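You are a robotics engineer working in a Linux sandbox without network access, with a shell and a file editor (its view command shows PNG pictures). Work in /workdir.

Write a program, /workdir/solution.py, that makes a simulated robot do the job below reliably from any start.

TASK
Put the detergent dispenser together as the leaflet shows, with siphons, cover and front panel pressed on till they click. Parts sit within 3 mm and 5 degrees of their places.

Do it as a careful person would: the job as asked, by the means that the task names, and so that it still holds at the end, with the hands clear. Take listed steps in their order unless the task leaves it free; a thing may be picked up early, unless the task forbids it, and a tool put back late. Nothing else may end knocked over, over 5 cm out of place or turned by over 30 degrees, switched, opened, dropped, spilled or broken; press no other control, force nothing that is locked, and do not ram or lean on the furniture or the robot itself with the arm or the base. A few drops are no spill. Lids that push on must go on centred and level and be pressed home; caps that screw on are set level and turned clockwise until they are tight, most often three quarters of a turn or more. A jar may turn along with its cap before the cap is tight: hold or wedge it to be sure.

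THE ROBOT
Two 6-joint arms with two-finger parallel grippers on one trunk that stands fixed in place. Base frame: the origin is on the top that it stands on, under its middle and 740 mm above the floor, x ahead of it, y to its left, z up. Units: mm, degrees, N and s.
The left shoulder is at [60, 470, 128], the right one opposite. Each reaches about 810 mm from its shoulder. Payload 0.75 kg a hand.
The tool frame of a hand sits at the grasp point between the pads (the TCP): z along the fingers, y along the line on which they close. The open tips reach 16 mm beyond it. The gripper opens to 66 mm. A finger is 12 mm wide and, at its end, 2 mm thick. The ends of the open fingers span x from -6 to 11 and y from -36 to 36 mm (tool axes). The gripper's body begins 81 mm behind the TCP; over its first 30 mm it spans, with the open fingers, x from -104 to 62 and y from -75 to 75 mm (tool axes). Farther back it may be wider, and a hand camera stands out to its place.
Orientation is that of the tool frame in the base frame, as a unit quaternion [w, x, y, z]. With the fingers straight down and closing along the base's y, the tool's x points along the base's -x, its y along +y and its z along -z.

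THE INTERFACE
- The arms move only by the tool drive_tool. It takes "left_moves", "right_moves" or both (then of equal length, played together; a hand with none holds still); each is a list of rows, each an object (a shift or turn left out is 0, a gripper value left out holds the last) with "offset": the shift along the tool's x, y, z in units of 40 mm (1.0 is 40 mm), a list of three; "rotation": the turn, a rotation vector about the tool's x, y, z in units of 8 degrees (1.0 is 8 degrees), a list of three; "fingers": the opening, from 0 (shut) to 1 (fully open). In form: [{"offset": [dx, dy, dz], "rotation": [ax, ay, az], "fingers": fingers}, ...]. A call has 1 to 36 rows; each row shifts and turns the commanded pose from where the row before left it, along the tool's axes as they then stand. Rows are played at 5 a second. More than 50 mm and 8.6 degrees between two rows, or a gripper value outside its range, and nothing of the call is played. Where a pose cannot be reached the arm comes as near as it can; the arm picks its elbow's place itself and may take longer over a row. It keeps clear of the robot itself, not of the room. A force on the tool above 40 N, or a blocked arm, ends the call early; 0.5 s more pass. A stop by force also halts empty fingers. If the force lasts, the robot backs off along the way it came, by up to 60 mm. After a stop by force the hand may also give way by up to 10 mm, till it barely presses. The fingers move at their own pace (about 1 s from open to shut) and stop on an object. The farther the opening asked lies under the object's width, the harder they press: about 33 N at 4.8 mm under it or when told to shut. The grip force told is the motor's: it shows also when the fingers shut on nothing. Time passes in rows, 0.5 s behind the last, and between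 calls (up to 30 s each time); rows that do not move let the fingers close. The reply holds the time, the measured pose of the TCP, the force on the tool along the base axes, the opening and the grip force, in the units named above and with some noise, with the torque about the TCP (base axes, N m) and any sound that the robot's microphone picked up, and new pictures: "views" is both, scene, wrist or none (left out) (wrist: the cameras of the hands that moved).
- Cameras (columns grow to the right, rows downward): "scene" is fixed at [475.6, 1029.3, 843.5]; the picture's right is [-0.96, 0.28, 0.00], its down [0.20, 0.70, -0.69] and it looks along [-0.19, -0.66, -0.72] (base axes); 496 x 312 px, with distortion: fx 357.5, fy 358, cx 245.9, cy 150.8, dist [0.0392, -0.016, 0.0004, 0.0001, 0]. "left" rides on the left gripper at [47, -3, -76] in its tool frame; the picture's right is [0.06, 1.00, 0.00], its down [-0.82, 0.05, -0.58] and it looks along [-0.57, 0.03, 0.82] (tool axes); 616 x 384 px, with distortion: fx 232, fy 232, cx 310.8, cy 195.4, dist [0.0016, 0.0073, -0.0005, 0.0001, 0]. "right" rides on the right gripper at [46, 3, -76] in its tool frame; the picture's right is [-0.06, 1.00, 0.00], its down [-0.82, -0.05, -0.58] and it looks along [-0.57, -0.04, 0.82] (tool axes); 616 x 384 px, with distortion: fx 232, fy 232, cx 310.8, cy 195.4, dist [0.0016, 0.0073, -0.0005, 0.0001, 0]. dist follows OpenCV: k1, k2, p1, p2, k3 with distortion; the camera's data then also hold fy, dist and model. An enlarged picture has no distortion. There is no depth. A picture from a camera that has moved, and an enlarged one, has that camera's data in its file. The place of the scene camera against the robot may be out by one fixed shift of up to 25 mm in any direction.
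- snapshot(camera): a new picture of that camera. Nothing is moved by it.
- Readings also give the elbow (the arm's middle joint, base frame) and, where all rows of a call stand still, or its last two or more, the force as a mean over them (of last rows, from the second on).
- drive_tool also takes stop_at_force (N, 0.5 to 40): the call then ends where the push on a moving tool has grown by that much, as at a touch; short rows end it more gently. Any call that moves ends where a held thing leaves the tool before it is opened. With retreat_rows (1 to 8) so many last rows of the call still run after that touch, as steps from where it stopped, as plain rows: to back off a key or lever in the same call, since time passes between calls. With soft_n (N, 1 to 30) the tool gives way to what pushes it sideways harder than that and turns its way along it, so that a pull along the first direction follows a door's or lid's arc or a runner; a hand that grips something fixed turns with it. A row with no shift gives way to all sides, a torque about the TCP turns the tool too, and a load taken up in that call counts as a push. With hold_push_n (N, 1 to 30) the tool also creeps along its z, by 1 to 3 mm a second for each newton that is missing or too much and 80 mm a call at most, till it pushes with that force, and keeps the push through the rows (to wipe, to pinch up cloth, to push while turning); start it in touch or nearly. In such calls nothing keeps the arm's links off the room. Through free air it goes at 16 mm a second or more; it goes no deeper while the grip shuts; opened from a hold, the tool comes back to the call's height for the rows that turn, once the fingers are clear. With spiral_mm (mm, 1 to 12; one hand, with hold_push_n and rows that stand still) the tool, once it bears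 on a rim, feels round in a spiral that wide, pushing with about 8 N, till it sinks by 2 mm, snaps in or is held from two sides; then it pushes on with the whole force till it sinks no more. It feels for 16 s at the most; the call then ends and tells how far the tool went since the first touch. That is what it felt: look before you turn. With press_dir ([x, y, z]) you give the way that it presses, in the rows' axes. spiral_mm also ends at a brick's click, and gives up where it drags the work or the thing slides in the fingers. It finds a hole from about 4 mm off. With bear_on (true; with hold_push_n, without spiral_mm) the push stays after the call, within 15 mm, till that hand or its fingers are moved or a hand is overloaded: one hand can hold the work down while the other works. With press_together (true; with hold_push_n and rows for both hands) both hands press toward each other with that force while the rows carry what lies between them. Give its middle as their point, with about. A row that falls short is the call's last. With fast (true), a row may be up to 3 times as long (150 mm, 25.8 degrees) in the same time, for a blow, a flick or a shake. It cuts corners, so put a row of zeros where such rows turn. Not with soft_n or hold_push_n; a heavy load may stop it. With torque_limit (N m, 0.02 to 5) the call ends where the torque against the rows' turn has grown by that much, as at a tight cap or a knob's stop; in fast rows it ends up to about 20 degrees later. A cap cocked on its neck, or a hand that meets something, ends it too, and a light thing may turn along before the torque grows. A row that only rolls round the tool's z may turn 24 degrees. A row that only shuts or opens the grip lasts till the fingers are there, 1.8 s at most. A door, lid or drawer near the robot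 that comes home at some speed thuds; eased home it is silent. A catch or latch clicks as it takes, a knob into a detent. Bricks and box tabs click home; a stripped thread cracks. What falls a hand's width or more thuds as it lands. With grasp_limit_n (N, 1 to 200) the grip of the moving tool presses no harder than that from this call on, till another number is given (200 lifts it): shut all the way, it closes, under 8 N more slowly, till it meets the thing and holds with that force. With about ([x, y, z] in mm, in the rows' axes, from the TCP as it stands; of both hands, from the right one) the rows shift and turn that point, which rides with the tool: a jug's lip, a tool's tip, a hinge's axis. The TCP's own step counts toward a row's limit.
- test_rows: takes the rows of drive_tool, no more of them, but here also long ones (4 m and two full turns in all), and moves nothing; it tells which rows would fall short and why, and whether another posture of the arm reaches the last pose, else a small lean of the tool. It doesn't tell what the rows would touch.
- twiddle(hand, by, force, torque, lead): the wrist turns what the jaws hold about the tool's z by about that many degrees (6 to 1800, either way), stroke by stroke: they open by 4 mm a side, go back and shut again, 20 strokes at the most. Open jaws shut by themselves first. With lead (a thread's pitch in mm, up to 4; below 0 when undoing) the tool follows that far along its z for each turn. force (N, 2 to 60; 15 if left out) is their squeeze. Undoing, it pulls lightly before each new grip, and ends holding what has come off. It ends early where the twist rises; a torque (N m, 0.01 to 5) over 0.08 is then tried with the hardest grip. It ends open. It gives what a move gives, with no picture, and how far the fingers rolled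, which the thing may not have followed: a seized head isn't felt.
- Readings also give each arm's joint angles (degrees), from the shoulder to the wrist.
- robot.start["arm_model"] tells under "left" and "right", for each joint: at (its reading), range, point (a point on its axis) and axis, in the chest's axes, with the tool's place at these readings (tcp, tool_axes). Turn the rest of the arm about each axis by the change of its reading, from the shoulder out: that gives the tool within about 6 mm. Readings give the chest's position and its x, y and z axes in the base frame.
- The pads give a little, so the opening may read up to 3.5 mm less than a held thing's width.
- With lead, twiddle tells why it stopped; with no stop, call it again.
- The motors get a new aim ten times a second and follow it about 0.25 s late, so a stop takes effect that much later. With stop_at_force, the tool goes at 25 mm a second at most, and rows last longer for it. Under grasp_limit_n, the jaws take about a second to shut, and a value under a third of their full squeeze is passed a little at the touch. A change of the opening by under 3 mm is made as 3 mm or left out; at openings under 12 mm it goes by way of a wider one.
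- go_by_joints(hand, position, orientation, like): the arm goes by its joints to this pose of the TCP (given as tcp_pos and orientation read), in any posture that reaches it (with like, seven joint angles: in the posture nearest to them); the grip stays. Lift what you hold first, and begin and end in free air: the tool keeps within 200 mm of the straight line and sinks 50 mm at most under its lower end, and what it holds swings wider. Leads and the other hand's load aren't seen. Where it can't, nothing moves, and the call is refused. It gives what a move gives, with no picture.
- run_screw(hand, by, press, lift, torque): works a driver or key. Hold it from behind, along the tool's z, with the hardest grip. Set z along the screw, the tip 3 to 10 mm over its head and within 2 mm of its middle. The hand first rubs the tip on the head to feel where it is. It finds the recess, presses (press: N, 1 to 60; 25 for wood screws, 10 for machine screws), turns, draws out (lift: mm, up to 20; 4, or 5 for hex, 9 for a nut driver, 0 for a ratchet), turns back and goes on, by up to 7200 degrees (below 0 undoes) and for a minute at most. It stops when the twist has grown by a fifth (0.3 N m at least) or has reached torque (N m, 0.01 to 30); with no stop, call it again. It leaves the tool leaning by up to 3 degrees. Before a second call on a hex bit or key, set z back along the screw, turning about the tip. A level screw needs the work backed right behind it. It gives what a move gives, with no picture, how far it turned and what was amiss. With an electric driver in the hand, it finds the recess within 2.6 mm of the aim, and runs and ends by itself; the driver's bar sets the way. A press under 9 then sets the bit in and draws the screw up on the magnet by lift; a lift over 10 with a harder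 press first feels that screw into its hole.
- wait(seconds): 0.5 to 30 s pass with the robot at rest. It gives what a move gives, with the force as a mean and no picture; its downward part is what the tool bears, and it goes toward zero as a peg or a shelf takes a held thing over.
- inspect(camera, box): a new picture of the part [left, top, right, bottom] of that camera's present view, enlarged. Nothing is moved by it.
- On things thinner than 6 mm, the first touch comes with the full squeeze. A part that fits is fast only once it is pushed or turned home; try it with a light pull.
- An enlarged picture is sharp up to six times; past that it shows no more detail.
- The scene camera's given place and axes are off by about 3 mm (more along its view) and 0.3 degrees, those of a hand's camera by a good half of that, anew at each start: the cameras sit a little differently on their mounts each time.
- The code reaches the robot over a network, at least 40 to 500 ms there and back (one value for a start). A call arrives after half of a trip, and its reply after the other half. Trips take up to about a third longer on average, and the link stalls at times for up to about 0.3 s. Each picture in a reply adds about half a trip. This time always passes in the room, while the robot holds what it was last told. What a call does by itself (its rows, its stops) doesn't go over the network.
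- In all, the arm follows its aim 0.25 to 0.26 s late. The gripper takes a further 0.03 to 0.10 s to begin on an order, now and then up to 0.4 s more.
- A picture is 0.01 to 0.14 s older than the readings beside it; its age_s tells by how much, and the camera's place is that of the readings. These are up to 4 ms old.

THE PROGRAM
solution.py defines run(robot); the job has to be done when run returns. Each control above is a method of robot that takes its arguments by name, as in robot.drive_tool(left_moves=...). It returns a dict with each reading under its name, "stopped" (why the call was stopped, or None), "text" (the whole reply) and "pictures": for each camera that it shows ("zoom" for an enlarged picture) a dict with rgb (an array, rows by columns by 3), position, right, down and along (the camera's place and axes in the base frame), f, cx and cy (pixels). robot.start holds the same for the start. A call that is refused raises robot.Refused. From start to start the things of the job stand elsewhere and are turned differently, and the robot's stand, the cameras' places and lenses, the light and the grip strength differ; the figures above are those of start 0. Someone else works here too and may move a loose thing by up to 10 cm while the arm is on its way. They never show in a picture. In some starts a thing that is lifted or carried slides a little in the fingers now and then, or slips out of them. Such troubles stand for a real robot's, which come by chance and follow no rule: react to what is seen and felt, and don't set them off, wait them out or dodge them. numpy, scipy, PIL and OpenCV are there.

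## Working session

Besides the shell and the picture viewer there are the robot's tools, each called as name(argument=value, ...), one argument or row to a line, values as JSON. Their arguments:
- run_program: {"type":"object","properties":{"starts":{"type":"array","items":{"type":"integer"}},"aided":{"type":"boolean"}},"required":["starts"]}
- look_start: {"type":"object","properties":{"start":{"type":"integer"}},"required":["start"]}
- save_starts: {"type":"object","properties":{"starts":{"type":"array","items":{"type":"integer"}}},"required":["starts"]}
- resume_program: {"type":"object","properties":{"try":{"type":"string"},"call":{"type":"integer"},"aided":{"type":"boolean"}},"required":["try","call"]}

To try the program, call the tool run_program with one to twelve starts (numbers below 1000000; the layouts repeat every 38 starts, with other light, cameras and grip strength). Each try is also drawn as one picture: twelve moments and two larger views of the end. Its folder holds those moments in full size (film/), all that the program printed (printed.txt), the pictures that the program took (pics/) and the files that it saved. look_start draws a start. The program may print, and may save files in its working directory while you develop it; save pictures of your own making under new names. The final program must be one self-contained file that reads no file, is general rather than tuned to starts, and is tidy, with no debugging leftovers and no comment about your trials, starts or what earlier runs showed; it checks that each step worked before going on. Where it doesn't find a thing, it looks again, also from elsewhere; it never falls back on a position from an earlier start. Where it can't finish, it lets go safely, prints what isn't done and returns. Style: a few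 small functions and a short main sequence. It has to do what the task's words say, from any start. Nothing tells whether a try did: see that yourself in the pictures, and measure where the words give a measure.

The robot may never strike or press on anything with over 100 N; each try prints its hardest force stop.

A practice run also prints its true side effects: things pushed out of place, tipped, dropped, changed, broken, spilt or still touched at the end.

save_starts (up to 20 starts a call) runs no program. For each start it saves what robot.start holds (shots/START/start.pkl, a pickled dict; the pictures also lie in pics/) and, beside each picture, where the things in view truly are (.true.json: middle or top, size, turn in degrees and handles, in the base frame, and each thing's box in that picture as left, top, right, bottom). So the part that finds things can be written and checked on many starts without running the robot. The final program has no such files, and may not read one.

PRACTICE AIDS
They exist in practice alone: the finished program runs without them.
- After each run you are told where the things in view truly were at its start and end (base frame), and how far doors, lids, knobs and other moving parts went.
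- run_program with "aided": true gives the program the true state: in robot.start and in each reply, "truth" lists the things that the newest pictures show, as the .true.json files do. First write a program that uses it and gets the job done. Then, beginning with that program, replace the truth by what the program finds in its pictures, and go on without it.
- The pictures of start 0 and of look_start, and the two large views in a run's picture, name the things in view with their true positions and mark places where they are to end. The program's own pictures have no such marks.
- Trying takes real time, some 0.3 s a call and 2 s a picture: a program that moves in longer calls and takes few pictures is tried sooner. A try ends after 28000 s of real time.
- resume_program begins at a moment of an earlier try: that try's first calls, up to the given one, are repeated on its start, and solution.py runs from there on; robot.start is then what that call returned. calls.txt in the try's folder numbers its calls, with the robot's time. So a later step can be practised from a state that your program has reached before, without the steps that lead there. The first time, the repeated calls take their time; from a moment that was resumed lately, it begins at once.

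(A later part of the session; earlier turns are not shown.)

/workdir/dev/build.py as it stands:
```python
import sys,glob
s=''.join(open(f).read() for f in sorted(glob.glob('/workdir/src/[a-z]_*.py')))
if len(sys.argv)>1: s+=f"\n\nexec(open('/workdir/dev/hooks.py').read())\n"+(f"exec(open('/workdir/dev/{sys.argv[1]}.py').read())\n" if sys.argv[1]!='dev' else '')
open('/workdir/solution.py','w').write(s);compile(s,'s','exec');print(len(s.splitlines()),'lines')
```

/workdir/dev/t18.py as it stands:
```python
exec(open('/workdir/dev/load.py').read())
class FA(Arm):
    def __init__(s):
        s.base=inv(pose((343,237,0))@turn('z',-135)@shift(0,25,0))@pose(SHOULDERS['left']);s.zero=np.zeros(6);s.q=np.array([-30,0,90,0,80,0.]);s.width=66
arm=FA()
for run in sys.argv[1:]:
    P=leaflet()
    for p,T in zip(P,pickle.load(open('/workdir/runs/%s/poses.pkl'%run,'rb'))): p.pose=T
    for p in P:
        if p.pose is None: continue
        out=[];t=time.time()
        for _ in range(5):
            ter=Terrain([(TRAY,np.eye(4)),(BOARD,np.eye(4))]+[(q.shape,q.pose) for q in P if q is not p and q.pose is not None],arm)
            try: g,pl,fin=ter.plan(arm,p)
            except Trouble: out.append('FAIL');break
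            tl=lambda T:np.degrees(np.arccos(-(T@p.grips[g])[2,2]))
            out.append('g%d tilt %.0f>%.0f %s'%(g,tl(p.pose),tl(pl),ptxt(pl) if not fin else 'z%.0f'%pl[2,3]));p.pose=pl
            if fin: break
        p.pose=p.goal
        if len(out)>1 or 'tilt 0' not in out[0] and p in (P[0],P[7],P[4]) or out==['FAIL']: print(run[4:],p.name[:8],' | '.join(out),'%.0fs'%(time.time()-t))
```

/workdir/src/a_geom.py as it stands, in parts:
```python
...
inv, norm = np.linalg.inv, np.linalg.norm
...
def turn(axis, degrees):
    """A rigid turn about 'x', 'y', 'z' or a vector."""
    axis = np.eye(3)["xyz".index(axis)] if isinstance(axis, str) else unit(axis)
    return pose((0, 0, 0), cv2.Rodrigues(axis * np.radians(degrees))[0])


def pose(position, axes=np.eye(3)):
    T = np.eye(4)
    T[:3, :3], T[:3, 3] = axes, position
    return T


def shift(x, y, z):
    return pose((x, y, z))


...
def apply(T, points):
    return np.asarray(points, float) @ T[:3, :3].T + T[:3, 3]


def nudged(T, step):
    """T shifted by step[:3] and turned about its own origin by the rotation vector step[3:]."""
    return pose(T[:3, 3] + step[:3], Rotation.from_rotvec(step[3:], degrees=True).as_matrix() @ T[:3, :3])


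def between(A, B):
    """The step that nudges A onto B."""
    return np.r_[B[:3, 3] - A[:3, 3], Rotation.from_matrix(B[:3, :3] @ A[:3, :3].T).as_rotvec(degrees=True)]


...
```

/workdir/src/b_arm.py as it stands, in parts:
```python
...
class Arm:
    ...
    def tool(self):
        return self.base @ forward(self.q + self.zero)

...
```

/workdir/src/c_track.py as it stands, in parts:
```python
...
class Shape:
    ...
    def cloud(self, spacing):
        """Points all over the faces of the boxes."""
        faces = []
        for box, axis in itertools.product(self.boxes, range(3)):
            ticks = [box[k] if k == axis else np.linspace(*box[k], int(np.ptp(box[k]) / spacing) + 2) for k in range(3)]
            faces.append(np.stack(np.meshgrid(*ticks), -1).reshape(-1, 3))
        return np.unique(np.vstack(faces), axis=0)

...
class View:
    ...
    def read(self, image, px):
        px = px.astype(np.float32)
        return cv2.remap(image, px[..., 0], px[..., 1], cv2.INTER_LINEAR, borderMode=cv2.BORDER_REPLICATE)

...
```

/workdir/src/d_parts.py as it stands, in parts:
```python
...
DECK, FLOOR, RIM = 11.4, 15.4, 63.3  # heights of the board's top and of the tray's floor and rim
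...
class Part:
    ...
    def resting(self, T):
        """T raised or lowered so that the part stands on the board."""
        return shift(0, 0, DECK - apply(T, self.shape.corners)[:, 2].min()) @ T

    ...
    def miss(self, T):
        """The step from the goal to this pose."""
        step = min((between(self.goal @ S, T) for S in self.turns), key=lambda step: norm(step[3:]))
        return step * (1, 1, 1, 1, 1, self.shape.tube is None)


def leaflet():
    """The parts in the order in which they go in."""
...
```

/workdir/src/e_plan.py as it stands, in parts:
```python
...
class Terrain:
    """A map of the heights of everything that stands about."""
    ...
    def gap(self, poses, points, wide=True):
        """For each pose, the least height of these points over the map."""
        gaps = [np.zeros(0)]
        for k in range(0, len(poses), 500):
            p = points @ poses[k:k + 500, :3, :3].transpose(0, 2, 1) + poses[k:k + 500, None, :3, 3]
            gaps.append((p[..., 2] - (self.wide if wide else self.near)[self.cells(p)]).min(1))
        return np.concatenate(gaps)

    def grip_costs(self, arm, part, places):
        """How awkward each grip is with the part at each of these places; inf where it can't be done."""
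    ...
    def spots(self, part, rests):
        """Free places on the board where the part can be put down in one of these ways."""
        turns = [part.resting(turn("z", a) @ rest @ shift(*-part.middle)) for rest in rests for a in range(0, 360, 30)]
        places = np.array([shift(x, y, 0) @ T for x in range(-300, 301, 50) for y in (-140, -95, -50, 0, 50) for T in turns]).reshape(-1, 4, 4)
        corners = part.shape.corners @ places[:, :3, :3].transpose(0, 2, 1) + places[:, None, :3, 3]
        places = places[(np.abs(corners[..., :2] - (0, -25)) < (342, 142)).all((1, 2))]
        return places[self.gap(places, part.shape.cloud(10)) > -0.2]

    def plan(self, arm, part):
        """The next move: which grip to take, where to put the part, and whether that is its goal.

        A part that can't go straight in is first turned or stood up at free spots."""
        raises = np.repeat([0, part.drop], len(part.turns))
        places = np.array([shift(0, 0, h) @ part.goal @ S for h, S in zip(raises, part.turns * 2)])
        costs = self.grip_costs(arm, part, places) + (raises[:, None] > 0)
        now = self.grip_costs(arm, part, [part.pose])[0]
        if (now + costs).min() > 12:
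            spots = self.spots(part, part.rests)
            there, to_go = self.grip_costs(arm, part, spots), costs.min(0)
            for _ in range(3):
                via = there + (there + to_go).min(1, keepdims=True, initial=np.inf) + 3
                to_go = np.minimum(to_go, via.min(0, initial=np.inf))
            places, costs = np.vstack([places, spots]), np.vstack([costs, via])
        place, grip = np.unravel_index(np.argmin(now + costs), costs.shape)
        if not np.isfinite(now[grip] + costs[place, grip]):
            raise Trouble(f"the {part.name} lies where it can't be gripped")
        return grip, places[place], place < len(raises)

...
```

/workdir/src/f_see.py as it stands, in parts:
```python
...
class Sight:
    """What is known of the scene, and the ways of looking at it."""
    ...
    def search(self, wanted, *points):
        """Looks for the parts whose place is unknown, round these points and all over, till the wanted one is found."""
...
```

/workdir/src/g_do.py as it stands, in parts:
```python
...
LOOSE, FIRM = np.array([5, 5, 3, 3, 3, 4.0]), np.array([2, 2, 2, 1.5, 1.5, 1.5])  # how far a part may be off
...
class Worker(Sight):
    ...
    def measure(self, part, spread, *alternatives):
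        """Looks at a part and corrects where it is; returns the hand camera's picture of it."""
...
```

```bash
cd /workdir; python3 - <<'E'
def sub(f,a,b):
    s=open(f).read();assert s.count(a)==1,(f,a,s.count(a));open(f,'w').write(s.replace(a,b))
f='src/e_plan.py'
s=open(f).read();a=s.index('        turns = [part.resting');b=s.index('    def plan(')
s=s[:a]+'''        rng = np.random.default_rng(0)
        turns = np.array([part.resting(turn("z", a) @ rest @ shift(*-part.middle)) for rest in rests for a in range(0, 360, 15)])
        places = turns[rng.integers(len(turns), size=8000)]
        places[:, :2, 3] += rng.uniform((-330, -150), (330, 100), (8000, 2))
        core = (0.7 * part.shape.corners + 0.3 * part.middle) @ places[:, :3, :3].transpose(0, 2, 1) + places[:, None, :3, 3]
        places = places[(np.abs(core[..., :2] - (0, -25)) < (342, 142)).all((1, 2))]
        return places[self.gap(places, part.shape.cloud(10)) > -0.2][:30000 // len(part.grips)]

'''+s[b:]
s=s.replace('''            there, to_go = self.grip_costs(arm, part, spots), costs.min(0)
''','''            detour = sum(norm(spots[:, :2, 3] - T[:2, 3], axis=1) for T in (part.pose, part.goal))[:, None] / 1000
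            there, to_go = self.grip_costs(arm, part, spots) + detour, costs.min(0)
''').replace("[:30000 // len(part.grips)]","[:60000 // len(part.grips)]")
open(f,'w').write(s)
E
python3 dev/t18.py $(cd runs; ls -d 018*) | sed 's/  */ /g' | cut -c1-200; python3 dev/build.py dev
```

```text
start10 long div g3 tilt 8>0 [-176. -120.9 18.9] [ 0. 0. 90.] | g12 tilt 45>45 z15 1s
start10 front pa g21 tilt 1>0 [-224.8 -102.8 27. ] [ 0. 0. 90.] | g13 tilt 45>45 [-104.2 -145.5 11.4] [165. 0. 0.] | g0 tilt 0>0 z11 1s
start20 long div g3 tilt 11>0 [-176. -120.9 18.9] [ 0. 0. 90.] | g12 tilt 45>45 z15 0s
start20 front pa g27 tilt 39>53 [-145.3 -110.8 11.4] [135. 0. 0.] | g0 tilt 0>0 z11 1s
start24 long div g3 tilt 4>0 [-176. -120.9 18.9] [ 0. 0. 90.] | g12 tilt 45>45 z15 0s
start24 bleach s g3 tilt 0>0 [221.6 -99.2 18.4] [ 0. 0. 90.] | g13 tilt 45>45 [ 214.8 -116.7 11.4] [-150. 0. 0.] | g101 tilt 0>0 z19 2s
start24 softener g2 tilt 12>0 [ 113.6 -119.4 18.4] [75. 0. 90.] | g8 tilt 37>53 [ 74. -132.1 11.4] [-135. 0. 0.] | g41 tilt 0>0 z19 2s
start24 front pa g8 tilt 36>53 [-104.2 -145.5 11.4] [165. 0. 0.] | g0 tilt 0>0 z11 1s
start25 long div g2 tilt 10>0 [-176. -120.9 18.9] [ 0. 0. 90.] | g12 tilt 45>45 z15 0s
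start25 softener g3 tilt 5>0 [ 182.7 -127.4 18.4] [ 0. 0. 90.] | g13 tilt 45>45 [ 74. -132.1 11.4] [-135. 0. 0.] | g41 tilt 0>0 z19 2s
start25 front pa g2 tilt 10>0 [-224.8 -102.8 27. ] [ 0. 0. 90.] | g13 tilt 45>45 [-104.2 -145.5 11.4] [165. 0. 0.] | g0 tilt 0>0 z11 1s
start27 long div g12 tilt 8>45 z15 0s
start27 bleach s g80 tilt 1>0 z19 0s
start27 front pa g26 tilt 38>53 [-145.3 -110.8 11.4] [135. 0. 0.] | g0 tilt 0>0 z11 1s
start31 bleach s g9 tilt 26>53 [ 74. -132.1 11.4] [-135. 0. 0.] | g41 tilt 0>0 z19 1s
start31 softener g3 tilt 7>0 [139. -77.6 18.4] [15. 0. 90.] | g17 tilt 53>37 z19 1s
start31 front pa g8 tilt 30>53 [-104.2 -145.5 11.4] [165. 0. 0.] | g0 tilt 0>0 z11 1s
start34 long div g2 tilt 3>0 [-176. -120.9 18.9] [ 0. 0. 90.] | g17 tilt 53>37 z15 0s
start34 bleach s g8 tilt 43>53 [ 214.8 -116.7 11.4] [-150. 0. 0.] | g1 tilt 0>0 z19 1s
start34 softener g28 tilt 35>53 [ 130.7 -149.1 11.4] [-165. 0. 0.] | g100 tilt 0>0 z19 1s
start39 long div g8 tilt 8>53 z35 0s
start39 bleach s g17 tilt 47>37 [ 74. -132.1 11.4] [-135. 0. 0.] | g41 tilt 0>0 z19 1s
start39 softener g3 tilt 2>0 [ 77.3 -120.3 18.4] [45. 0. 90.] | g8 tilt 37>53 [ 74. -132.1 11.4] [-135. 0. 0.] | g41 tilt 0>0 z19 2s
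start39 front pa g7 tilt 8>20 [-224.8 -102.8 27. ] [ 0. 0. 90.] | g13 tilt 45>45 [-104.2 -145.5 11.4] [165. 0. 0.] | g0 tilt 0>0 z11 1s
1127 lines
```

```bash
cd /workdir; sed -i 's/DECK - apply(T, self.shape.corners)\[:, 2\].min()/DECK - apply(T, self.shape.hull)[:, 2].min()/' src/d_parts.py; python3 dev/build.py dev
```

```text
1127 lines
```

run_program(
  starts=[39,20,31,34],
  aided=true,
)

```text
start 39: the program ran to its end; ended at 105 s after 28 calls; force stops 0; side effects: none; picture: runs/019_start39/film.png
truly, at the start (base frame, mm): long divider middle [466.0, 362.0, 28.0], turned 135.0 degrees; liquid baffle middle [465.0, 331.0, 38.0], turned -45.0 degrees; softener insert middle [283.0, 42.0, 31.0], turned -135.0 degrees; bleach insert middle [197.0, 98.0, 31.0], turned -40.0 degrees; softener siphon middle [185.0, 204.0, 19.0], turned 158.0 degrees; bleach siphon middle [129.0, 132.0, 19.0], turned -147.0 degrees; insert cover middle [148.0, 14.0, 24.0], turned -135.0 degrees; front panel middle [625.0, 469.0, 22.0], turned 136.0 degrees; detergent dispenser middle [356.0, 224.0, 37.0], turned -135.0 degrees; grey work board middle [343.0, 237.0, 12.0], turned -135.0 degrees
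truly, at the end (base frame, mm): long divider middle [466.0, 362.0, 28.0], turned 135.0 degrees; liquid baffle middle [465.0, 331.0, 38.0], turned -45.0 degrees; softener insert middle [283.0, 42.0, 31.0], turned -135.0 degrees; bleach insert middle [197.0, 98.0, 31.0], turned -40.0 degrees; softener siphon middle [185.0, 204.0, 19.0], turned 158.0 degrees; bleach siphon middle [129.0, 132.0, 19.0], turned -147.0 degrees; insert cover middle [148.0, 14.0, 24.0], turned -135.0 degrees; front panel middle [625.0, 469.0, 22.0], turned 136.0 degrees; detergent dispenser middle [356.0, 224.0, 37.0], turned -135.0 degrees; grey work board middle [343.0, 237.0, 12.0], turned -135.0 degrees; dispenser leaflet middle [546.0, 53.0, 133.0], turned -133.0 degrees; yellow t-shirt middle [-162.0, -115.0, 26.0], its own corners (two of the hem, then the upper outer ends) [[-155.0, -133.0, 1.0], [-138.0, -68.0, 1.0], [-127.0, -27.0, 5.0], [-166.0, -214.0, 1.0]], the middle of its top edge [-81.0, -34.0, 1.0], 24% lying open
 worker.install(part):
           ~~~~~~~~~~~~~~^^^^^^
  File "<string>", line 10, in g
  File "solution.py", line 1088, in install
    self.move(part)
    ~~~~~~~~~^^^^^^
  File "solution.py", line 1055, in move
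    if self.pick(part, grip):
       ~~~~~~~~~^^^^^^^^^^^^
  File "solution.py", line 977, in pick
    self.measure(part, LOOSE, *[expected @ part.twin] * (part.colour == "pale" and abs(expected[2, 2]) < 0.8))
                               ~~~~~~~~~~~~~~~~~~~~~~~^~~~~~~~~~~~~~~~~~~~~~~~~~~~~~~~~~~~~~~~~~~~~~~~~~~~~~~
TypeError: can't multiply sequence by non-int of type 'numpy.bool'

start 20: the program ran to its end; ended at 88 s after 23 calls; force stops 0; side effects: none; picture: runs/019_start20/film.png
truly, at the start (base frame, mm): long divider middle [447.0, 386.0, 21.0], turned 139.0 degrees; liquid baffle middle [465.0, 331.0, 38.0], turned -45.0 degrees; softener insert middle [274.0, 55.0, 31.0], turned -117.0 degrees; bleach insert middle [209.0, 137.0, 31.0], turned -21.0 degrees; softener siphon middle [173.0, 194.0, 29.0], turned -135.0 degrees; bleach siphon middle [131.0, 152.0, 29.0], turned -135.0 degrees; insert cover middle [148.0, 14.0, 24.0], turned -135.0 degrees; front panel middle [555.0, 432.0, 25.0], turned -32.0 degrees; detergent dispenser middle [356.0, 224.0, 37.0], turned -135.0 degrees; grey work board middle [343.0, 237.0, 12.0], turned -135.0 degrees
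truly, at the end (base frame, mm): long divider middle [447.0, 386.0, 21.0], turned 139.0 degrees; liquid baffle middle [465.0, 331.0, 38.0], turned -45.0 degrees; softener insert middle [274.0, 55.0, 31.0], turned -117.0 degrees; bleach insert middle [209.0, 137.0, 31.0], turned -21.0 degrees; softener siphon middle [173.0, 194.0, 29.0], turned -135.0 degrees; bleach siphon middle [131.0, 152.0, 29.0], turned -135.0 degrees; insert cover middle [148.0, 14.0, 24.0], turned -135.0 degrees; front panel middle [555.0, 432.0, 25.0], turned -32.0 degrees; detergent dispenser middle [356.0, 224.0, 37.0], turned -135.0 degrees; grey work board middle [343.0, 237.0, 12.0], turned -135.0 degrees; dispenser leaflet middle [563.0, 56.0, 133.0], turned -133.0 degrees; yellow t-shirt middle [-162.0, -115.0, 26.0], its own corners (two of the hem, then the upper outer ends) [[-155.0, -133.0, 1.0], [-138.0, -68.0, 1.0], [-127.0, -27.0, 5.0], [-166.0, -214.0, 1.0]], the middle of its top edge [-81.0, -34.0, 1.0], 24% lying open
 worker.install(part):
           ~~~~~~~~~~~~~~^^^^^^
  File "<string>", line 10, in g
  File "solution.py", line 1088, in install
    self.move(part)
    ~~~~~~~~~^^^^^^
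  File "solution.py", line 1055, in move
    if self.pick(part, grip):
       ~~~~~~~~~^^^^^^^^^^^^
  File "solution.py", line 977, in pick
    self.measure(part, LOOSE, *[expected @ part.twin] * (part.colour == "pale" and abs(expected[2, 2]) < 0.8))
                               ~~~~~~~~~~~~~~~~~~~~~~~^~~~~~~~~~~~~~~~~~~~~~~~~~~~~~~~~~~~~~~~~~~~~~~~~~~~~~~
TypeError: can't multiply sequence by non-int of type 'numpy.bool'

start 31: the program ran to its end; ended at 102 s after 30 calls; force stops 0; side effects: none; picture: runs/019_start31/film.png
truly, at the start (base frame, mm): long divider middle [516.0, 382.0, 35.0], turned -45.0 degrees; liquid baffle middle [467.0, 332.0, 38.0], turned -45.0 degrees; softener insert middle [310.0, 42.0, 31.0], turned 104.0 degrees; bleach insert middle [231.0, 124.0, 31.0], turned 155.0 degrees; softener siphon middle [154.0, 181.0, 19.0], turned -54.0 degrees; bleach siphon middle [139.0, 141.0, 19.0], turned -17.0 degrees; insert cover middle [148.0, 14.0, 24.0], turned -135.0 degrees; front panel middle [616.0, 469.0, 24.0], turned -71.0 degrees; detergent dispenser middle [356.0, 224.0, 37.0], turned -135.0 degrees; grey work board middle [343.0, 237.0, 12.0], turned -135.0 degrees; dispenser leaflet middle [538.0, 33.0, 133.0], turned -133.0 degrees
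truly, at the end (base frame, mm): long divider middle [516.0, 382.0, 35.0], turned -45.0 degrees; liquid baffle middle [467.0, 332.0, 38.0], turned -45.0 degrees; softener insert middle [310.0, 42.0, 31.0], turned 104.0 degrees; bleach insert middle [231.0, 124.0, 31.0], turned 155.0 degrees; softener siphon middle [154.0, 181.0, 19.0], turned -54.0 degrees; bleach siphon middle [139.0, 141.0, 19.0], turned -17.0 degrees; insert cover middle [148.0, 14.0, 24.0], turned -135.0 degrees; front panel middle [616.0, 469.0, 24.0], turned -71.0 degrees; detergent dispenser middle [356.0, 224.0, 37.0], turned -135.0 degrees; grey work board middle [343.0, 237.0, 12.0], turned -135.0 degrees; dispenser leaflet middle [538.0, 33.0, 133.0], turned -133.0 degrees; yellow t-shirt middle [-162.0, -115.0, 26.0], its own corners (two of the hem, then the upper outer ends) [[-155.0, -133.0, 1.0], [-138.0, -68.0, 1.0], [-127.0, -27.0, 5.0], [-166.0, -214.0, 1.0]], the middle of its top edge [-81.0, -34.0, 1.0], 24% lying open
 worker.install(part):
           ~~~~~~~~~~~~~~^^^^^^
  File "<string>", line 10, in g
  File "solution.py", line 1088, in install
    self.move(part)
    ~~~~~~~~~^^^^^^
  File "solution.py", line 1055, in move
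    if self.pick(part, grip):
       ~~~~~~~~~^^^^^^^^^^^^
  File "solution.py", line 977, in pick
    self.measure(part, LOOSE, *[expected @ part.twin] * (part.colour == "pale" and abs(expected[2, 2]) < 0.8))
                               ~~~~~~~~~~~~~~~~~~~~~~~^~~~~~~~~~~~~~~~~~~~~~~~~~~~~~~~~~~~~~~~~~~~~~~~~~~~~~~
TypeError: can't multiply sequence by non-int of type 'numpy.bool'

start 34: the program ran to its end; ended at 91 s after 22 calls; force stops 0; side effects: none; picture: runs/019_start34/film.png
truly, at the start (base frame, mm): long divider middle [457.0, 392.0, 19.0], turned -8.0 degrees; liquid baffle middle [467.0, 332.0, 38.0], turned -45.0 degrees; softener insert middle [283.0, 42.0, 31.0], turned -135.0 degrees; bleach insert middle [243.0, 121.0, 31.0], turned 144.0 degrees; softener siphon middle [179.0, 213.0, 19.0], turned -91.0 degrees; bleach siphon middle [112.0, 156.0, 19.0], turned -4.0 degrees; insert cover middle [148.0, 14.0, 24.0], turned -135.0 degrees; front panel middle [568.0, 434.0, 47.0], turned 135.0 degrees; detergent dispenser middle [356.0, 224.0, 37.0], turned -135.0 degrees; grey work board middle [343.0, 237.0, 12.0], turned -135.0 degrees
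truly, at the end (base frame, mm): long divider middle [457.0, 392.0, 19.0], turned -8.0 degrees; liquid baffle middle [467.0, 332.0, 38.0], turned -45.0 degrees; softener insert middle [283.0, 42.0, 31.0], turned -135.0 degrees; bleach insert middle [243.0, 121.0, 31.0], turned 144.0 degrees; softener siphon middle [179.0, 213.0, 19.0], turned -91.0 degrees; bleach siphon middle [112.0, 156.0, 19.0], turned -4.0 degrees; insert cover middle [148.0, 14.0, 24.0], turned -135.0 degrees; front panel middle [568.0, 434.0, 47.0], turned 135.0 degrees; detergent dispenser middle [356.0, 224.0, 37.0], turned -135.0 degrees; grey work board middle [343.0, 237.0, 12.0], turned -135.0 degrees; dispenser leaflet middle [549.0, 67.0, 133.0], turned -135.0 degrees; yellow t-shirt middle [-162.0, -115.0, 26.0], its own corners (two of the hem, then the upper outer ends) [[-155.0, -133.0, 1.0], [-138.0, -68.0, 1.0], [-127.0, -27.0, 5.0], [-166.0, -214.0, 1.0]], the middle of its top edge [-81.0, -34.0, 1.0], 24% lying open
 worker.install(part):
           ~~~~~~~~~~~~~~^^^^^^
  File "<string>", line 10, in g
  File "solution.py", line 1088, in install
    self.move(part)
    ~~~~~~~~~^^^^^^
  File "solution.py", line 1055, in move
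    if self.pick(part, grip):
       ~~~~~~~~~^^^^^^^^^^^^
  File "solution.py", line 977, in pick
    self.measure(part, LOOSE, *[expected @ part.twin] * (part.colour == "pale" and abs(expected[2, 2]) < 0.8))
                               ~~~~~~~~~~~~~~~~~~~~~~~^~~~~~~~~~~~~~~~~~~~~~~~~~~~~~~~~~~~~~~~~~~~~~~~~~~~~~~
TypeError: can't multiply sequence by non-int of type 'numpy.bool'
```

```bash
cd /workdir; python3 - <<'E'
def sub(f,a,b):
    s=open(f).read();assert s.count(a)==1,(f,a,s.count(a));open(f,'w').write(s.replace(a,b))
sub('src/g_do.py','''        self.measure(part, LOOSE, *[expected @ part.twin] * (part.colour == "pale" and abs(expected[2, 2]) < 0.8))
''','''        self.measure(part, LOOSE, *([expected @ part.twin] if part.colour == "pale" and abs(expected[2, 2]) < 0.8 else []))
''')
E
cat dev/tab2.py | head -20
cat > dev/mock.py <<'E'
import sys,glob,pickle,json,time,traceback,types
exec(''.join(open(f).read() for f in sorted(glob.glob('/workdir/src/[a-z]_*.py'))))
np.set_printoptions(precision=1,suppress=True,linewidth=170)
def ptxt(T): return '%s %s'%(T[:3,3].round(),Rotation.from_matrix(T[:3,:3]).as_euler('ZYX',degrees=True).round())
def layout(n):
    tr={}
    for f in glob.glob('/workdir/shots/%d/pics/*.true.json'%n):
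        d=json.load(open(f))
        for t in (d if isinstance(d,list) else d.get('things',d.get('truth',[]))): tr[t['name']]=t
    b=tr['grey work board'];W=shift(0,-25,0)@inv(shift(*b['centre'][:2],0)@turn('z',b['yaw']));out={}
    for p in leaflet():
        t=tr.get({'cover':'insert cover'}.get(p.name,p.name))
        if t is None: out[p.name]=shift(296,-5,DECK) if p.name=='cover' else shift(151,-115,DECK);continue
        T=shift(*apply(W,t['centre']))@turn('z',t['yaw']-b['yaw'])@turn('x',t['tilt'])@shift(*-p.middle)
        out[p.name]=T if t['tilt'] else p.resting(T)
    return W,out
class Mock:
    class Refused(Exception): pass
    def __init__(s,n):
        s.start=pickle.load(open('/workdir/shots/%d/start.pkl'%n,'rb'));s.W,s.true=layout(n);s.r=dict(s.start);s.T={};s.held=None;s.n=0
        for h in('left','right'):
            w,x,y,z=s.start[h+'_orientation'];s.T[h]=pose(s.start[h+'_tcp_pos'],Rotation.from_quat([x,y,z,w]).as_matrix())
    def drive_tool(s,**k):
        (h,rows),=k.items();h=h[:-6];s.n+=1;s.r['text']='';s.r['stopped']=None
        assert 0<len(rows)<=36
        for r in rows:
            o,a=np.array(r.get('offset',[0,0,0]))*40,np.array(r.get('rotation',[0,0,0]))*8
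            assert norm(o)<=50 and norm(a)<=8.6,(o,a)
            s.T[h]=s.T[h]@nudged(np.eye(4),np.r_[o,a])
            if 'fingers' in r:
                w=r['fingers']*66;tool=s.W@s.T[h]
                if w>0: s.held=None
                else:
                    for p in WK[0].parts:
                        G=s.true[p.name]@p.grips;d=norm(G[:,:3,3]-tool[:3,3],axis=1)+10*norm(G[:,:3,1]-tool[:3,1],axis=1)
                        if d.min()<9: s.held=(p,inv(tool)@s.true[p.name]);w=p.widths[d.argmin()]-1
                s.r[h+'_gripper_width']=w
        if s.held and h=='left':
            p=s.held[0];T=s.W@s.T[h]@s.held[1];near=norm(p.miss(T)[:2])<4 and norm(p.miss(T)[3:])<6
            low=p.miss(T)[2] if near else apply(T,p.shape.hull)[:,2].min()-DECK
            s.true[p.name]=shift(0,0,max(0,-low))@T
            if near and low<0 and p.push: s.r['text']='snap'
        elif h=='left':
            for p in WK[0].parts:
                m=p.miss(s.true[p.name])
                if norm(m[:2])<4 and p.drop: s.true[p.name]=shift(0,0,-m[2])@s.true[p.name]
        x,y,z,w=Rotation.from_matrix(s.T[h][:3,:3]).as_quat();s.r[h+'_orientation']=[w,x,y,z];s.r[h+'_tcp_pos']=s.T[h][:3,3]
        s.r[h+'_ft_force']=[0,0,0]
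        return dict(s.r)
    def inspect(s,camera,box): return {'pictures':{'zoom':s.start['pictures'][camera]}}
WK=[None];RB=[None];LOGS=[]
def ft(s): WK[0]=s;s.arm.base=RB[0].W@s.arm.base
Sight.find_tray=ft;Sight.locate=lambda *a,**k:True
PLAY=PLAY*0
def fit_part(views,part,guess,spread,others,loose=False):
    T=min((RB[0].true[part.name]@S for S in part.turns),key=lambda T:norm(between(T,guess)[3:]))
    return types.SimpleNamespace(pose=T,score=.7)
def recognise(parts,views,newest):
    for p in parts:
        if p.pose is None: p.pose,p.sure=RB[0].true[p.name],p.shape.tube is None
    return []
def bore_contrast(v,p,z): return .05 if z else .3
_plan=Terrain.plan
def plan(s,arm,p):
    r=_plan(s,arm,p);LOGS.append(p.name[0]+p.name.split()[-1][0]+str(r[0])+'*'*int(r[2]));return r
Terrain.plan=plan
if __name__=='__main__':
  for n in (map(int,sys.argv[1:]) if len(sys.argv)>1 else range(38)):
    RB[0]=Mock(n);LOGS.clear();t=time.time();print(n,end=' ')
    try: run(RB[0])
    except Exception: print(traceback.format_exc()[-700:])
    print('   ',' '.join(LOGS),RB[0].n,'calls %.0fs'%(time.time()-t),flush=True)
E
timeout 550 python3 dev/mock.py 28 1 20 31 2>&1 | cut -c1-200 | tail -40
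```

```text
import json,pickle,numpy as np
T={}
for s in range(40):
    th={}
    for c in('scene','left','right'):
        for t in json.load(open(f'shots/{s}/pics/000_{c}.true.json'))['things']:
            th[t['name']]=t
    T[s]=th
# board frame
names=['detergent dispenser','long divider','liquid baffle','softener insert','bleach insert','softener siphon','bleach siphon','insert cover','front panel']
print(names)
for s in T:
    b=T[s]['grey work board']; a=np.radians(b['yaw']); R=np.array([[np.cos(a),np.sin(a)],[-np.sin(a),np.cos(a)]])
    o=f"{s:2d} B{b['centre'][0]:.0f},{b['centre'][1]:.0f},{b['yaw']:.0f}"
    for n in names:
        t=T[s].get(n)
        if not t: o+='|--';continue
        p=R@(np.array(t['centre'][:2])-b['centre'][:2])
        o+=f"|{p[0]:.0f},{p[1]:.0f},{(t['yaw']-b['yaw']+180)%360-180:.0f}"+(f" t{t['tilt']}" if t['tilt'] else '')
    print(o)
28 The dispenser is put together.
    ld21* lb0* bi1* si0* bs20* ss81* cc0* fp0* 209 calls 4s
1 The dispenser is put together.
    ld16* lb0* bi0* si0* bs13 bs41* ss7 ss13 ss41* cc0* fp7 fp13 fp0* 337 calls 9s
20 The dispenser is put together.
    ld12* lb0* bi0* si0* bs20* ss81* cc0* fp27 fp0* 238 calls 5s
31 The dispenser is put together.
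    ld21* lb0* bi1* si1* bs2 bs12 bs41* ss2 ss12 ss41* cc0* fp8 fp0* 329 calls 9s
```

```bash
cd /workdir; timeout 570 python3 dev/mock.py 2>&1 | grep -v "put together" | cut -c1-150 | awk 'NR<70'; python3 dev/build.py dev
```

```text
0 softener siphon: there is no clear way for the hand; looking again
softener siphon: there is no clear way for the hand; looking again
softener siphon: there is no clear way for the hand; looking again
softener siphon: there is no clear way for the hand; looking again
softener siphon: there is no clear way for the hand; looking again
softener siphon: there is no clear way for the hand; looking again
softener siphon: there is no clear way for the hand; looking again
softener siphon: there is no clear way for the hand; looking again
softener siphon: there is no clear way for the hand; looking again
softener siphon: there is no clear way for the hand; looking again
softener siphon: there is no clear way for the hand; looking again
softener siphon: there is no clear way for the hand; looking again
softener siphon: there is no clear way for the hand; looking again
softener siphon: there is no clear way for the hand; looking again
softener siphon: there is no clear way for the hand; looking again
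softener siphon: there is no clear way for the hand; looking again
Not done: softener siphon, cover, front panel
    ld21* lb0* bi1* si0* bs60* ss9 ss9 ss9 ss9 ss9 ss9 ss9 ss9 ss9 ss9 ss9 ss9 ss9 ss9 ss9 ss9 265 calls 34s
    ld16* lb0* bi0* si0* bs13 bs41* ss7 ss13 ss41* cc0* fp7 fp13 fp0* 337 calls 9s
    ld3 ld12* lb0* bi1* si0* bs20* ss81* cc0* fp27 fp0* 261 calls 5s
    ld21* lb0* bi1* si1* bs20* ss81* cc0* fp2 fp13 fp0* 256 calls 6s
4 softener siphon: there is no clear way for the hand; looking again
softener siphon: there is no clear way for the hand; looking again
softener siphon: there is no clear way for the hand; looking again
softener siphon: there is no clear way for the hand; looking again
softener siphon: there is no clear way for the hand; looking again
softener siphon: there is no clear way for the hand; looking again
softener siphon: there is no clear way for the hand; looking again
softener siphon: there is no clear way for the hand; looking again
softener siphon: there is no clear way for the hand; looking again
softener siphon: there is no clear way for the hand; looking again
softener siphon: there is no clear way for the hand; looking again
softener siphon: there is no clear way for the hand; looking again
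softener siphon: there is no clear way for the hand; looking again
softener siphon: there is no clear way for the hand; looking again
softener siphon: there is no clear way for the hand; looking again
softener siphon: there is no clear way for the hand; looking again
Not done: softener siphon, cover, front panel
    ld21* lb0* bi1* si1* bs101* 234 calls 18s
    ld21* lb0* bi1* si0* bs100* ss9 ss41* cc0* fp0* 236 calls 5s
    ld21* lb0* bi0* si1* bs20* ss81* cc0* fp0* 210 calls 4s
    ld21* lb0* bi1* si0* bs9 bs41* ss8 ss41* cc0* fp3 fp13 fp0* 305 calls 8s
    ld3 ld12* lb0* bi1* si0* bs1* ss3 ss8 ss41* cc0* fp26 fp0* 308 calls 8s
    ld21* lb0* bi0* si0* bs20* ss81* cc0* fp0* 210 calls 4s
    ld3 ld12* lb0* bi1* si0* bs20* ss81* cc0* fp21 fp13 fp0* 284 calls 7s
    ld21* lb0* bi1* si1* bs20* ss81* cc0* fp31 fp0* 231 calls 5s
    ld21* lb0* bi0* si1* bs3 bs12 bs41* ss81* cc0* fp26 fp0* 280 calls 7s
    ld17* lb0* bi1* si0* bs20* ss81* cc1* fp0* 216 calls 4s
    ld21* lb0* bi0* si0* bs20* ss81* cc0* fp31 fp0* 231 calls 5s
    ld21* lb0* bi1* si1* bs20* ss13 ss61* cc1* fp20 fp8 fp0* 280 calls 7s
    ld21* lb0* bi1* si1* bs20* ss81* cc0* fp8 fp0* 231 calls 5s
    ld21* lb0* bi1* si0* bs20* ss81* cc0* fp31 fp0* 232 calls 5s
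    ld21* lb0* bi0* si1* bs60* ss8 ss41* cc0* fp0* 234 calls 5s
    ld21* lb0* bi0* si1* bs11 bs13 bs41* ss81* cc0* fp26 fp0* 283 calls 7s
    ld12* lb0* bi0* si0* bs20* ss81* cc0* fp27 fp0* 238 calls 5s
    ld21* lb0* bi0* si0* bs20* ss81* cc0* fp0* 209 calls 4s
    ld21* lb0* bi1* si1* bs1* ss13 ss41* cc0* fp0* 235 calls 5s
    ld21* lb0* bi0* si0* bs20* ss81* cc0* fp31 fp0* 232 calls 5s
    ld3 ld12* lb0* bi0* si1* bs3 bs13 bs101* ss8 ss41* cc0* fp3 fp13 fp0* 361 calls 9s
    ld2 ld12* lb0* bi1* si0* bs1* ss3 ss13 ss41* cc0* fp3 fp13 fp0* 336 calls 8s
26 softener siphon: there is no clear way for the hand; looking again
softener siphon: there is no clear way for the hand; looking again
softener siphon: there is no clear way for the hand; looking again
softener siphon: there is no clear way for the hand; looking again
softener siphon: there is no clear way for the hand; looking again
softener siphon: there is no clear way for the hand; looking again
softener siphon: there is no clear way for the hand; looking again
softener siphon: there is no clear way for the hand; looking again
softener siphon: there is no clear way for the hand; looking again
1127 lines
```

run_program(
  starts=[39,20,31,34],
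  aided=true,
)

```text
start 39: the program ran to its end; ended at 535 s after 257 calls; force stops 0; side effects: none; picture: runs/020_start39/film.png
truly, at the start (base frame, mm): long divider middle [466.0, 362.0, 28.0], turned 135.0 degrees; liquid baffle middle [465.0, 331.0, 38.0], turned -45.0 degrees; softener insert middle [283.0, 42.0, 31.0], turned -135.0 degrees; bleach insert middle [197.0, 98.0, 31.0], turned -40.0 degrees; softener siphon middle [185.0, 204.0, 19.0], turned 158.0 degrees; bleach siphon middle [129.0, 132.0, 19.0], turned -147.0 degrees; insert cover middle [148.0, 14.0, 24.0], turned -135.0 degrees; front panel middle [625.0, 469.0, 22.0], turned 136.0 degrees; detergent dispenser middle [356.0, 224.0, 37.0], turned -135.0 degrees; grey work board middle [343.0, 237.0, 12.0], turned -135.0 degrees
truly, at the end (base frame, mm): long divider middle [351.0, 215.0, 42.0], turned -45.0 degrees; liquid baffle middle [412.0, 364.0, 13.0], turned 73.0 degrees; softener insert middle [281.0, 41.0, 31.0], turned -135.0 degrees; bleach insert middle [195.0, 97.0, 31.0], turned -40.0 degrees; softener siphon middle [183.0, 203.0, 19.0], turned 158.0 degrees; bleach siphon middle [127.0, 131.0, 19.0], turned -148.0 degrees; insert cover middle [147.0, 13.0, 24.0], turned -135.0 degrees; front panel middle [625.0, 468.0, 22.0], turned 136.0 degrees; yellow t-shirt middle [-162.0, -115.0, 26.0], its own corners (two of the hem, then the upper outer ends) [[-155.0, -133.0, 1.0], [-138.0, -68.0, 1.0], [-127.0, -27.0, 5.0], [-166.0, -214.0, 1.0]], the middle of its top edge [-81.0, -34.0, 1.0], 24% lying open
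liquid baffle: the liquid baffle isn't where it was expected; looking again
e, final = self.terrain(part).plan(self.arm, part)
                         ~~~~~~~~~~~~~~~~~~~~~~~^^^^^^^^^^^^^^^^
  File "<string>", line 10, in g
  File "solution.py", line 632, in plan
    spots = self.spots(part, part.rests)
  File "solution.py", line 617, in spots
    places = turns[rng.integers(len(turns), size=8000)]
                   ~~~~~~~~~~~~^^^^^^^^^^^^^^^^^^^^^^^
  File "numpy/random/_generator.pyx", line 677, in numpy.random._generator.Generator.integers
  File "numpy/random/_bounded_integers.pyx", line 1334, in numpy.random._bounded_integers._rand_int64
ValueError: high <= 0

start 20: the program ran to its end; ended at 813 s after 509 calls; force stops 0; side effects: none; picture: runs/020_start20/film.png
truly, at the start (base frame, mm): long divider middle [447.0, 386.0, 21.0], turned 139.0 degrees; liquid baffle middle [465.0, 331.0, 38.0], turned -45.0 degrees; softener insert middle [274.0, 55.0, 31.0], turned -117.0 degrees; bleach insert middle [209.0, 137.0, 31.0], turned -21.0 degrees; softener siphon middle [173.0, 194.0, 29.0], turned -135.0 degrees; bleach siphon middle [131.0, 152.0, 29.0], turned -135.0 degrees; insert cover middle [148.0, 14.0, 24.0], turned -135.0 degrees; front panel middle [555.0, 432.0, 25.0], turned -32.0 degrees; detergent dispenser middle [356.0, 224.0, 37.0], turned -135.0 degrees; grey work board middle [343.0, 237.0, 12.0], turned -135.0 degrees
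truly, at the end (base frame, mm): long divider middle [356.0, 212.0, 39.0], turned -45.0 degrees; liquid baffle middle [388.0, 244.0, 42.0], turned 45.0 degrees; softener insert middle [298.0, 216.0, 35.0], turned 45.0 degrees; bleach insert middle [361.0, 154.0, 35.0], turned -135.0 degrees; softener siphon middle [298.0, 216.0, 37.0], turned -61.0 degrees; bleach siphon middle [361.0, 154.0, 37.0], turned -112.0 degrees; insert cover middle [329.0, 186.0, 71.0], turned -135.0 degrees; front panel middle [280.0, 300.0, 48.0], turned -135.0 degrees; detergent dispenser middle [357.0, 223.0, 37.0], turned -135.0 degrees; grey work board middle [343.0, 237.0, 12.0], turned -135.0 degrees; dispenser leaflet middle [563.0, 56.0, 133.0], turned -133.0 degrees; yellow t-shirt middle [-162.0, -115.0, 26.0], its own corners (two of the hem, then the upper outer ends) [[-155.0, -133.0, 1.0], [-138.0, -68.0, 1.0], [-127.0, -27.0, 5.0], [-166.0, -214.0, 1.0]], the middle of its top edge [-81.0, -34.0, 1.0], 24% lying open
softener insert: the softener insert isn't where it was expected; looking again
The dispenser is put together.

start 31: the program ran to its end; ended at 1118 s after 666 calls; force stops 0; side effects: none; picture: runs/020_start31/film.png
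truly, at the start (base frame, mm): long divider middle [516.0, 382.0, 35.0], turned -45.0 degrees; liquid baffle middle [467.0, 332.0, 38.0], turned -45.0 degrees; softener insert middle [310.0, 42.0, 31.0], turned 104.0 degrees; bleach insert middle [231.0, 124.0, 31.0], turned 155.0 degrees; softener siphon middle [154.0, 181.0, 19.0], turned -54.0 degrees; bleach siphon middle [139.0, 141.0, 19.0], turned -17.0 degrees; insert cover middle [148.0, 14.0, 24.0], turned -135.0 degrees; front panel middle [616.0, 469.0, 24.0], turned -71.0 degrees; detergent dispenser middle [356.0, 224.0, 37.0], turned -135.0 degrees; grey work board middle [343.0, 237.0, 12.0], turned -135.0 degrees; dispenser leaflet middle [538.0, 33.0, 133.0], turned -133.0 degrees
truly, at the end (base frame, mm): long divider middle [356.0, 212.0, 39.0], turned -45.0 degrees; liquid baffle middle [388.0, 244.0, 42.0], turned 45.0 degrees; softener insert middle [297.0, 217.0, 35.0], turned 45.0 degrees; bleach insert middle [361.0, 153.0, 35.0], turned 45.0 degrees; bleach siphon middle [361.0, 153.0, 37.0], turned -171.0 degrees; insert cover middle [329.0, 186.0, 71.0], turned -135.0 degrees; front panel middle [280.0, 300.0, 48.0], turned -135.0 degrees; detergent dispenser middle [357.0, 223.0, 37.0], turned -135.0 degrees; grey work board middle [343.0, 237.0, 12.0], turned -135.0 degrees; dispenser leaflet middle [538.0, 33.0, 133.0], turned -133.0 degrees; yellow t-shirt middle [-162.0, -115.0, 26.0], its own corners (two of the hem, then the upper outer ends) [[-155.0, -133.0, 1.0], [-138.0, -68.0, 1.0], [-127.0, -27.0, 5.0], [-166.0, -214.0, 1.0]], the middle of its top edge [-81.0, -34.0, 1.0], 24% lying open
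cover: the part slipped out of the fingers; looking again
The dispenser is put together.

start 34: the program ran to its end; ended at 758 s after 251 calls; force stops 0; side effects: none; picture: runs/020_start34/film.png
truly, at the start (base frame, mm): long divider middle [457.0, 392.0, 19.0], turned -8.0 degrees; liquid baffle middle [467.0, 332.0, 38.0], turned -45.0 degrees; softener insert middle [283.0, 42.0, 31.0], turned -135.0 degrees; bleach insert middle [243.0, 121.0, 31.0], turned 144.0 degrees; softener siphon middle [179.0, 213.0, 19.0], turned -91.0 degrees; bleach siphon middle [112.0, 156.0, 19.0], turned -4.0 degrees; insert cover middle [148.0, 14.0, 24.0], turned -135.0 degrees; front panel middle [568.0, 434.0, 47.0], turned 135.0 degrees; detergent dispenser middle [356.0, 224.0, 37.0], turned -135.0 degrees; grey work board middle [343.0, 237.0, 12.0], turned -135.0 degrees
truly, at the end (base frame, mm): long divider middle [364.0, 243.0, 42.0], turned 132.0 degrees; liquid baffle middle [467.0, 332.0, 38.0], turned -45.0 degrees; softener insert middle [283.0, 42.0, 31.0], turned -135.0 degrees; bleach insert middle [243.0, 121.0, 31.0], turned 144.0 degrees; softener siphon middle [182.0, 213.0, 19.0], turned 0.0 degrees; bleach siphon middle [112.0, 152.0, 19.0], turned -93.0 degrees; insert cover middle [148.0, 14.0, 24.0], turned -135.0 degrees; front panel middle [568.0, 434.0, 47.0], turned 135.0 degrees; detergent dispenser middle [356.0, 224.0, 37.0], turned -135.0 degrees; grey work board middle [343.0, 237.0, 12.0], turned -135.0 degrees; dispenser leaflet middle [549.0, 67.0, 133.0], turned -135.0 degrees; yellow t-shirt middle [-162.0, -115.0, 26.0], its own corners (two of the hem, then the upper outer ends) [[-155.0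, -133.0, 1.0], [-138.0, -68.0, 1.0], [-127.0, -27.0, 5.0], [-166.0, -214.0, 1.0]], the middle of its top edge [-81.0, -34.0, 1.0], 24% lying open
long divider: the part slipped out of the fingers; looking again
long divider: there is no clear way for the hand; looking again
Not done: long divider, liquid baffle, bleach insert, softener insert, bleach siphon, softener siphon, cover, front panel
```

```bash
cd /workdir
cat > dev/lg.py <<'E'
import sys,re
a=sys.argv;lo,hi=(int(a[3]),int(a[4])) if len(a)>4 else (0,9999);pat=a[5] if len(a)>5 else a[3] if len(a)==4 else r'PLAN|fit|glided|grip 0|TROUBLE|TEXT|STOPPED|RESULT|FAILED|bore|Error'
for l in open('/workdir/runs/%s_start%s/log.txt'%(a[1],a[2])):
    if l[:4].strip().isdigit() and lo<=int(l[:4])<=hi and re.search(pat,l):
        l=re.sub(r'^ *(\d+) +\d+s',r'\1',l.rstrip());l=re.sub(r' sd .*| latmax \S+|array|long |liquid |front ','',l);l=re.sub(r' +',' ',l).replace('[ ','[').replace(' ]',']').replace('. ',' ').replace('.]',']').replace('-0 ','0 ')
        print(l[:190])
E
python3 dev/lg.py 020 39; python3 dev/lg.py 020 34 0 150
```

```text
4 locate l FAILED m0.06 n588 [0 0 0 0 0 0]
6 locate l FAILED m0.14 n558 [0 0 0 0 0 0]
33 PLAN divider grip 8 [-174 -25.9 50.7] [-180 -7.7 -179.8] to [8 0 35.4] [-90 0 0] True q [-17 18 102 5 58 113] [-65 24 104 46 82 -132]
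38 fit divider m0.73 n409 [-196.6 -26.1 16.4] [90.1 0.3 59.6] step [0.2 0 -0.2 0 -1.1 0]
38 fit divider m0.69 n410 [-155 -25.9 39.9] [-89.9 -0.3 119.8] step [0 0 -0.2 0 -0.5 0]
47 glided left 0.0 off [1.4 0.4 -0.1 -0.1 -0.2 0.2] w23.7 21.0:3 16.8:3 13.2:3 10.8:3 6.2:3 1.2:3 0.0:3
48 grip 0 -> 8.6
53 fit divider m0.61 n467 [11.3 -0.4 69.5] [-90.1 0.2 11.7] step [3.2 -0.8 -3.4 0.3 -12.2 -0.3]
57 fit divider m0.65 n360 [6.5 0.1 70.6] [-89.8 -0.2 0.6] step [0.3 0 0 0 -1 0]
68 glided left 0.8 off [-0.1 0.1 0.8 0.3 0.1 -0] w8.6 23.0:3 19.2:3 13.8:3 11.3:3 7.6:3 3.6:3 0.8:5
73 fit divider m0.20 n295 [8.4 0.4 28.8] [-88.4 -1.2 -0.2] step [0.6 0.1 -3.5 -1.4 0.1 1.7]
73 fit divider m0.57 n341 [7.8 0 14.3] [-88.9 -0.1 -0.1] step [-0.2 0 -1.1 -0.1 0.1 1.1]
73 RESULT divider True [-0.2 -0.01 -1.06 -0.06 0.07 1.07] False (([8.5, 0.5, 39]), -45.0, 0, [15.0, 63.0])
73 PLAN baffle grip 0 [-150.3 -4.8 64.6] [-89.9 0.3 176.5] to [-38 0 15.4] [180 0 0] True q [-19 18 98 1 63 23] [-33 13 104 -3 63 -79]
78 fit baffle m0.64 n235 [-156.3 -5 12] [89.9 -0.3 6.2] step [-2.7 -0.4 0.3 0 2.6 -0.2]
85 glided left 0.1 off [0.8 1.1 0 0.2 -0.2 0.2] w17.2 12.2:4 4.0:4 0.1:4
86 grip 0 -> 1.9
90 fit baffle m0.41 n200 [-37 0.1 71.6] [-179 1.4 1.2] step [0.4 0.3 0.5 -0.6 -0.2 -0]
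95 fit baffle m0.39 n205 [-37.2 -0.5 68] [-179.8 2.5 0.3] step [0.5 -0.1 -0.1 0.1 -2.1 0.3]
110 glided left 31.0 off [-3.7 0.6 31 1.1 0.3 0.4] w1.9 35.2:10 34.4:10 32.7:10 31.8:11 31.7:12 30.9:13 31.0:3
120 fit baffle m0.52 n188 [-46.4 2.4 51.3] [178.6 4 0.2] step [-4.9 0.4 -0.6 -0.3 -4.7 -1.2]
139 glided left 29.9 off [-5.6 0.9 29.9 0.3 0.3 0.7] w1.9 32.7:10 31.3:11 31.2:10 30.9:10 30.2:11 30.1:13 29.9:4
145 fit baffle m0.52 n165 [-46.3 -1.7 37.3] [-177.9 2.4 1] step [-4.2 -4.6 -12.8 -1 -2.5 1.6]
160 glided left 33.2 off [-4.1 0.3 33.2 0.2 0.5 0.1] w1.9 37.1:10 36.4:9 35.7:10 35.2:10 33.7:11 33.2:13 33.2:1
169 locate l FAILED m0.13 n746 [0 0 0 0 0 0]
170 locate r FAILED m0.24 n1165 [0 0 0 0 0 0]
170 fit baffle m0.48 n178 [-37.6 0 55.8] [180 -7.4 -0] step [-1.4 -0.2 4.6 0.1 7.5 0.2]
200 glided left 7.8 off [-4.9 0.2 7.8 0.4 0.2 0.4] w1.9 13.5:9 11.8:9 11.3:10 10.3:12 9.2:12 8.0:13 7.8:4
207 locate l FAILED m0.14 n707 [0 0 0 0 0 0]
208 locate r FAILED m0.24 n1207 [0 0 0 0 0 0]
208 fit baffle m0.30 n75 [-40.9 -0.9 26.7] [-179.5 -1.8 0.6] step [-2 -0.7 0.9 -0.5 1.5 0.6]
208 TROUBLE the baffle isn't where it was expected
225 glided left 2.1 off [1.3 1.2 2.1 0.3 -0.1 -0.2] w1.9 13.1:3 9.1:3 5.3:3 2.2:4 2.1:7 2.0:10 2.1:3
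20 PLAN divider grip 2 [-191 -53.8 38.2] [-143.4 3.4 179.9] to [-176 -120.9 18.9] [0 0 90] False q [-8 17 105 -6 57 91] [-3 4 124 -2 51 -139]
24 fit divider m0.63 n506 [-210.8 -68.4 19.3] [126.7 -0.1 89.2] step [0.1 0.2 0.8 -1.6 2.1 0.1]
24 fit divider m0.61 n502 [-172.4 -39.7 20] [-53.3 0.1 90.9] step [0.1 0.3 -1.4 -1.5 2.1 0.1]
35 glided left 2.8 off [-0.6 0.7 2.8 0.3 0.2 0] w23.8 18.6:4 14.6:4 11.3:4 5.9:3 2.8:3 2.7:8 2.8:1
37 grip 0 -> 8.9
42 fit divider m0.73 n362 [-176 -123.8 44.5] [0.1 -0.5 78.6] step [-1 -0.8 -3.2 -11 -0.1 -0.2]
47 glided left 11.9 off [-0.1 1.8 11.9 0.5 -0.1 -0] w8.9 17.0:3 12.7:4 11.8:12 11.9:3
52 fit divider m0.82 n352 [-175.9 -117.6 19.3] [0.2 -0.1 90] step [0.3 1.4 -3.8 -0.5 0 0.2]
52 PLAN divider grip 17 [-175.7 -159.7 35.9] [-89.6 53 -179.8] to [8 0 15.4] [-90 0 0] True q [28 5 148 -88 49 145] [-60 20 105 36 70 56]
57 fit divider m0.80 n545 [-176 -118.3 18.9] [-0.1 0 89.4] step [-0.2 -0.7 -0.4 -0.7 0.1 -0.3]
57 fit divider m0.72 n573 [-176.1 -166.3 19.4] [179.9 0 90.7] step [-0.4 -0.7 0.1 -0.7 0.1 -0.3]
66 glided left 0.4 off [-1.5 2.6 4 0.7 -0.1 0.6] w23.8 21.5:3 17.4:4 13.3:3 9.6:4 5.9:6 1.9:7 0.4:8
67 grip 0 -> 8.9
73 fit divider m0.58 n595 [4.4 1.1 70.5] [-89.6 -2 -1] step [-0.3 1.9 -0.1 -0.7 0.3 -0.2]
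82 fit divider m0.51 n609 [7.7 1.4 70.3] [-89.4 -0.9 -0.1] step [0.2 1.6 0.7 -0.6 0.1 0.3]
100 STOPPED stopped in row 3 (left hand): the held thing left the tool; the commanded pose is now the measured one
100 TROUBLE the part slipped out of the fingers
```

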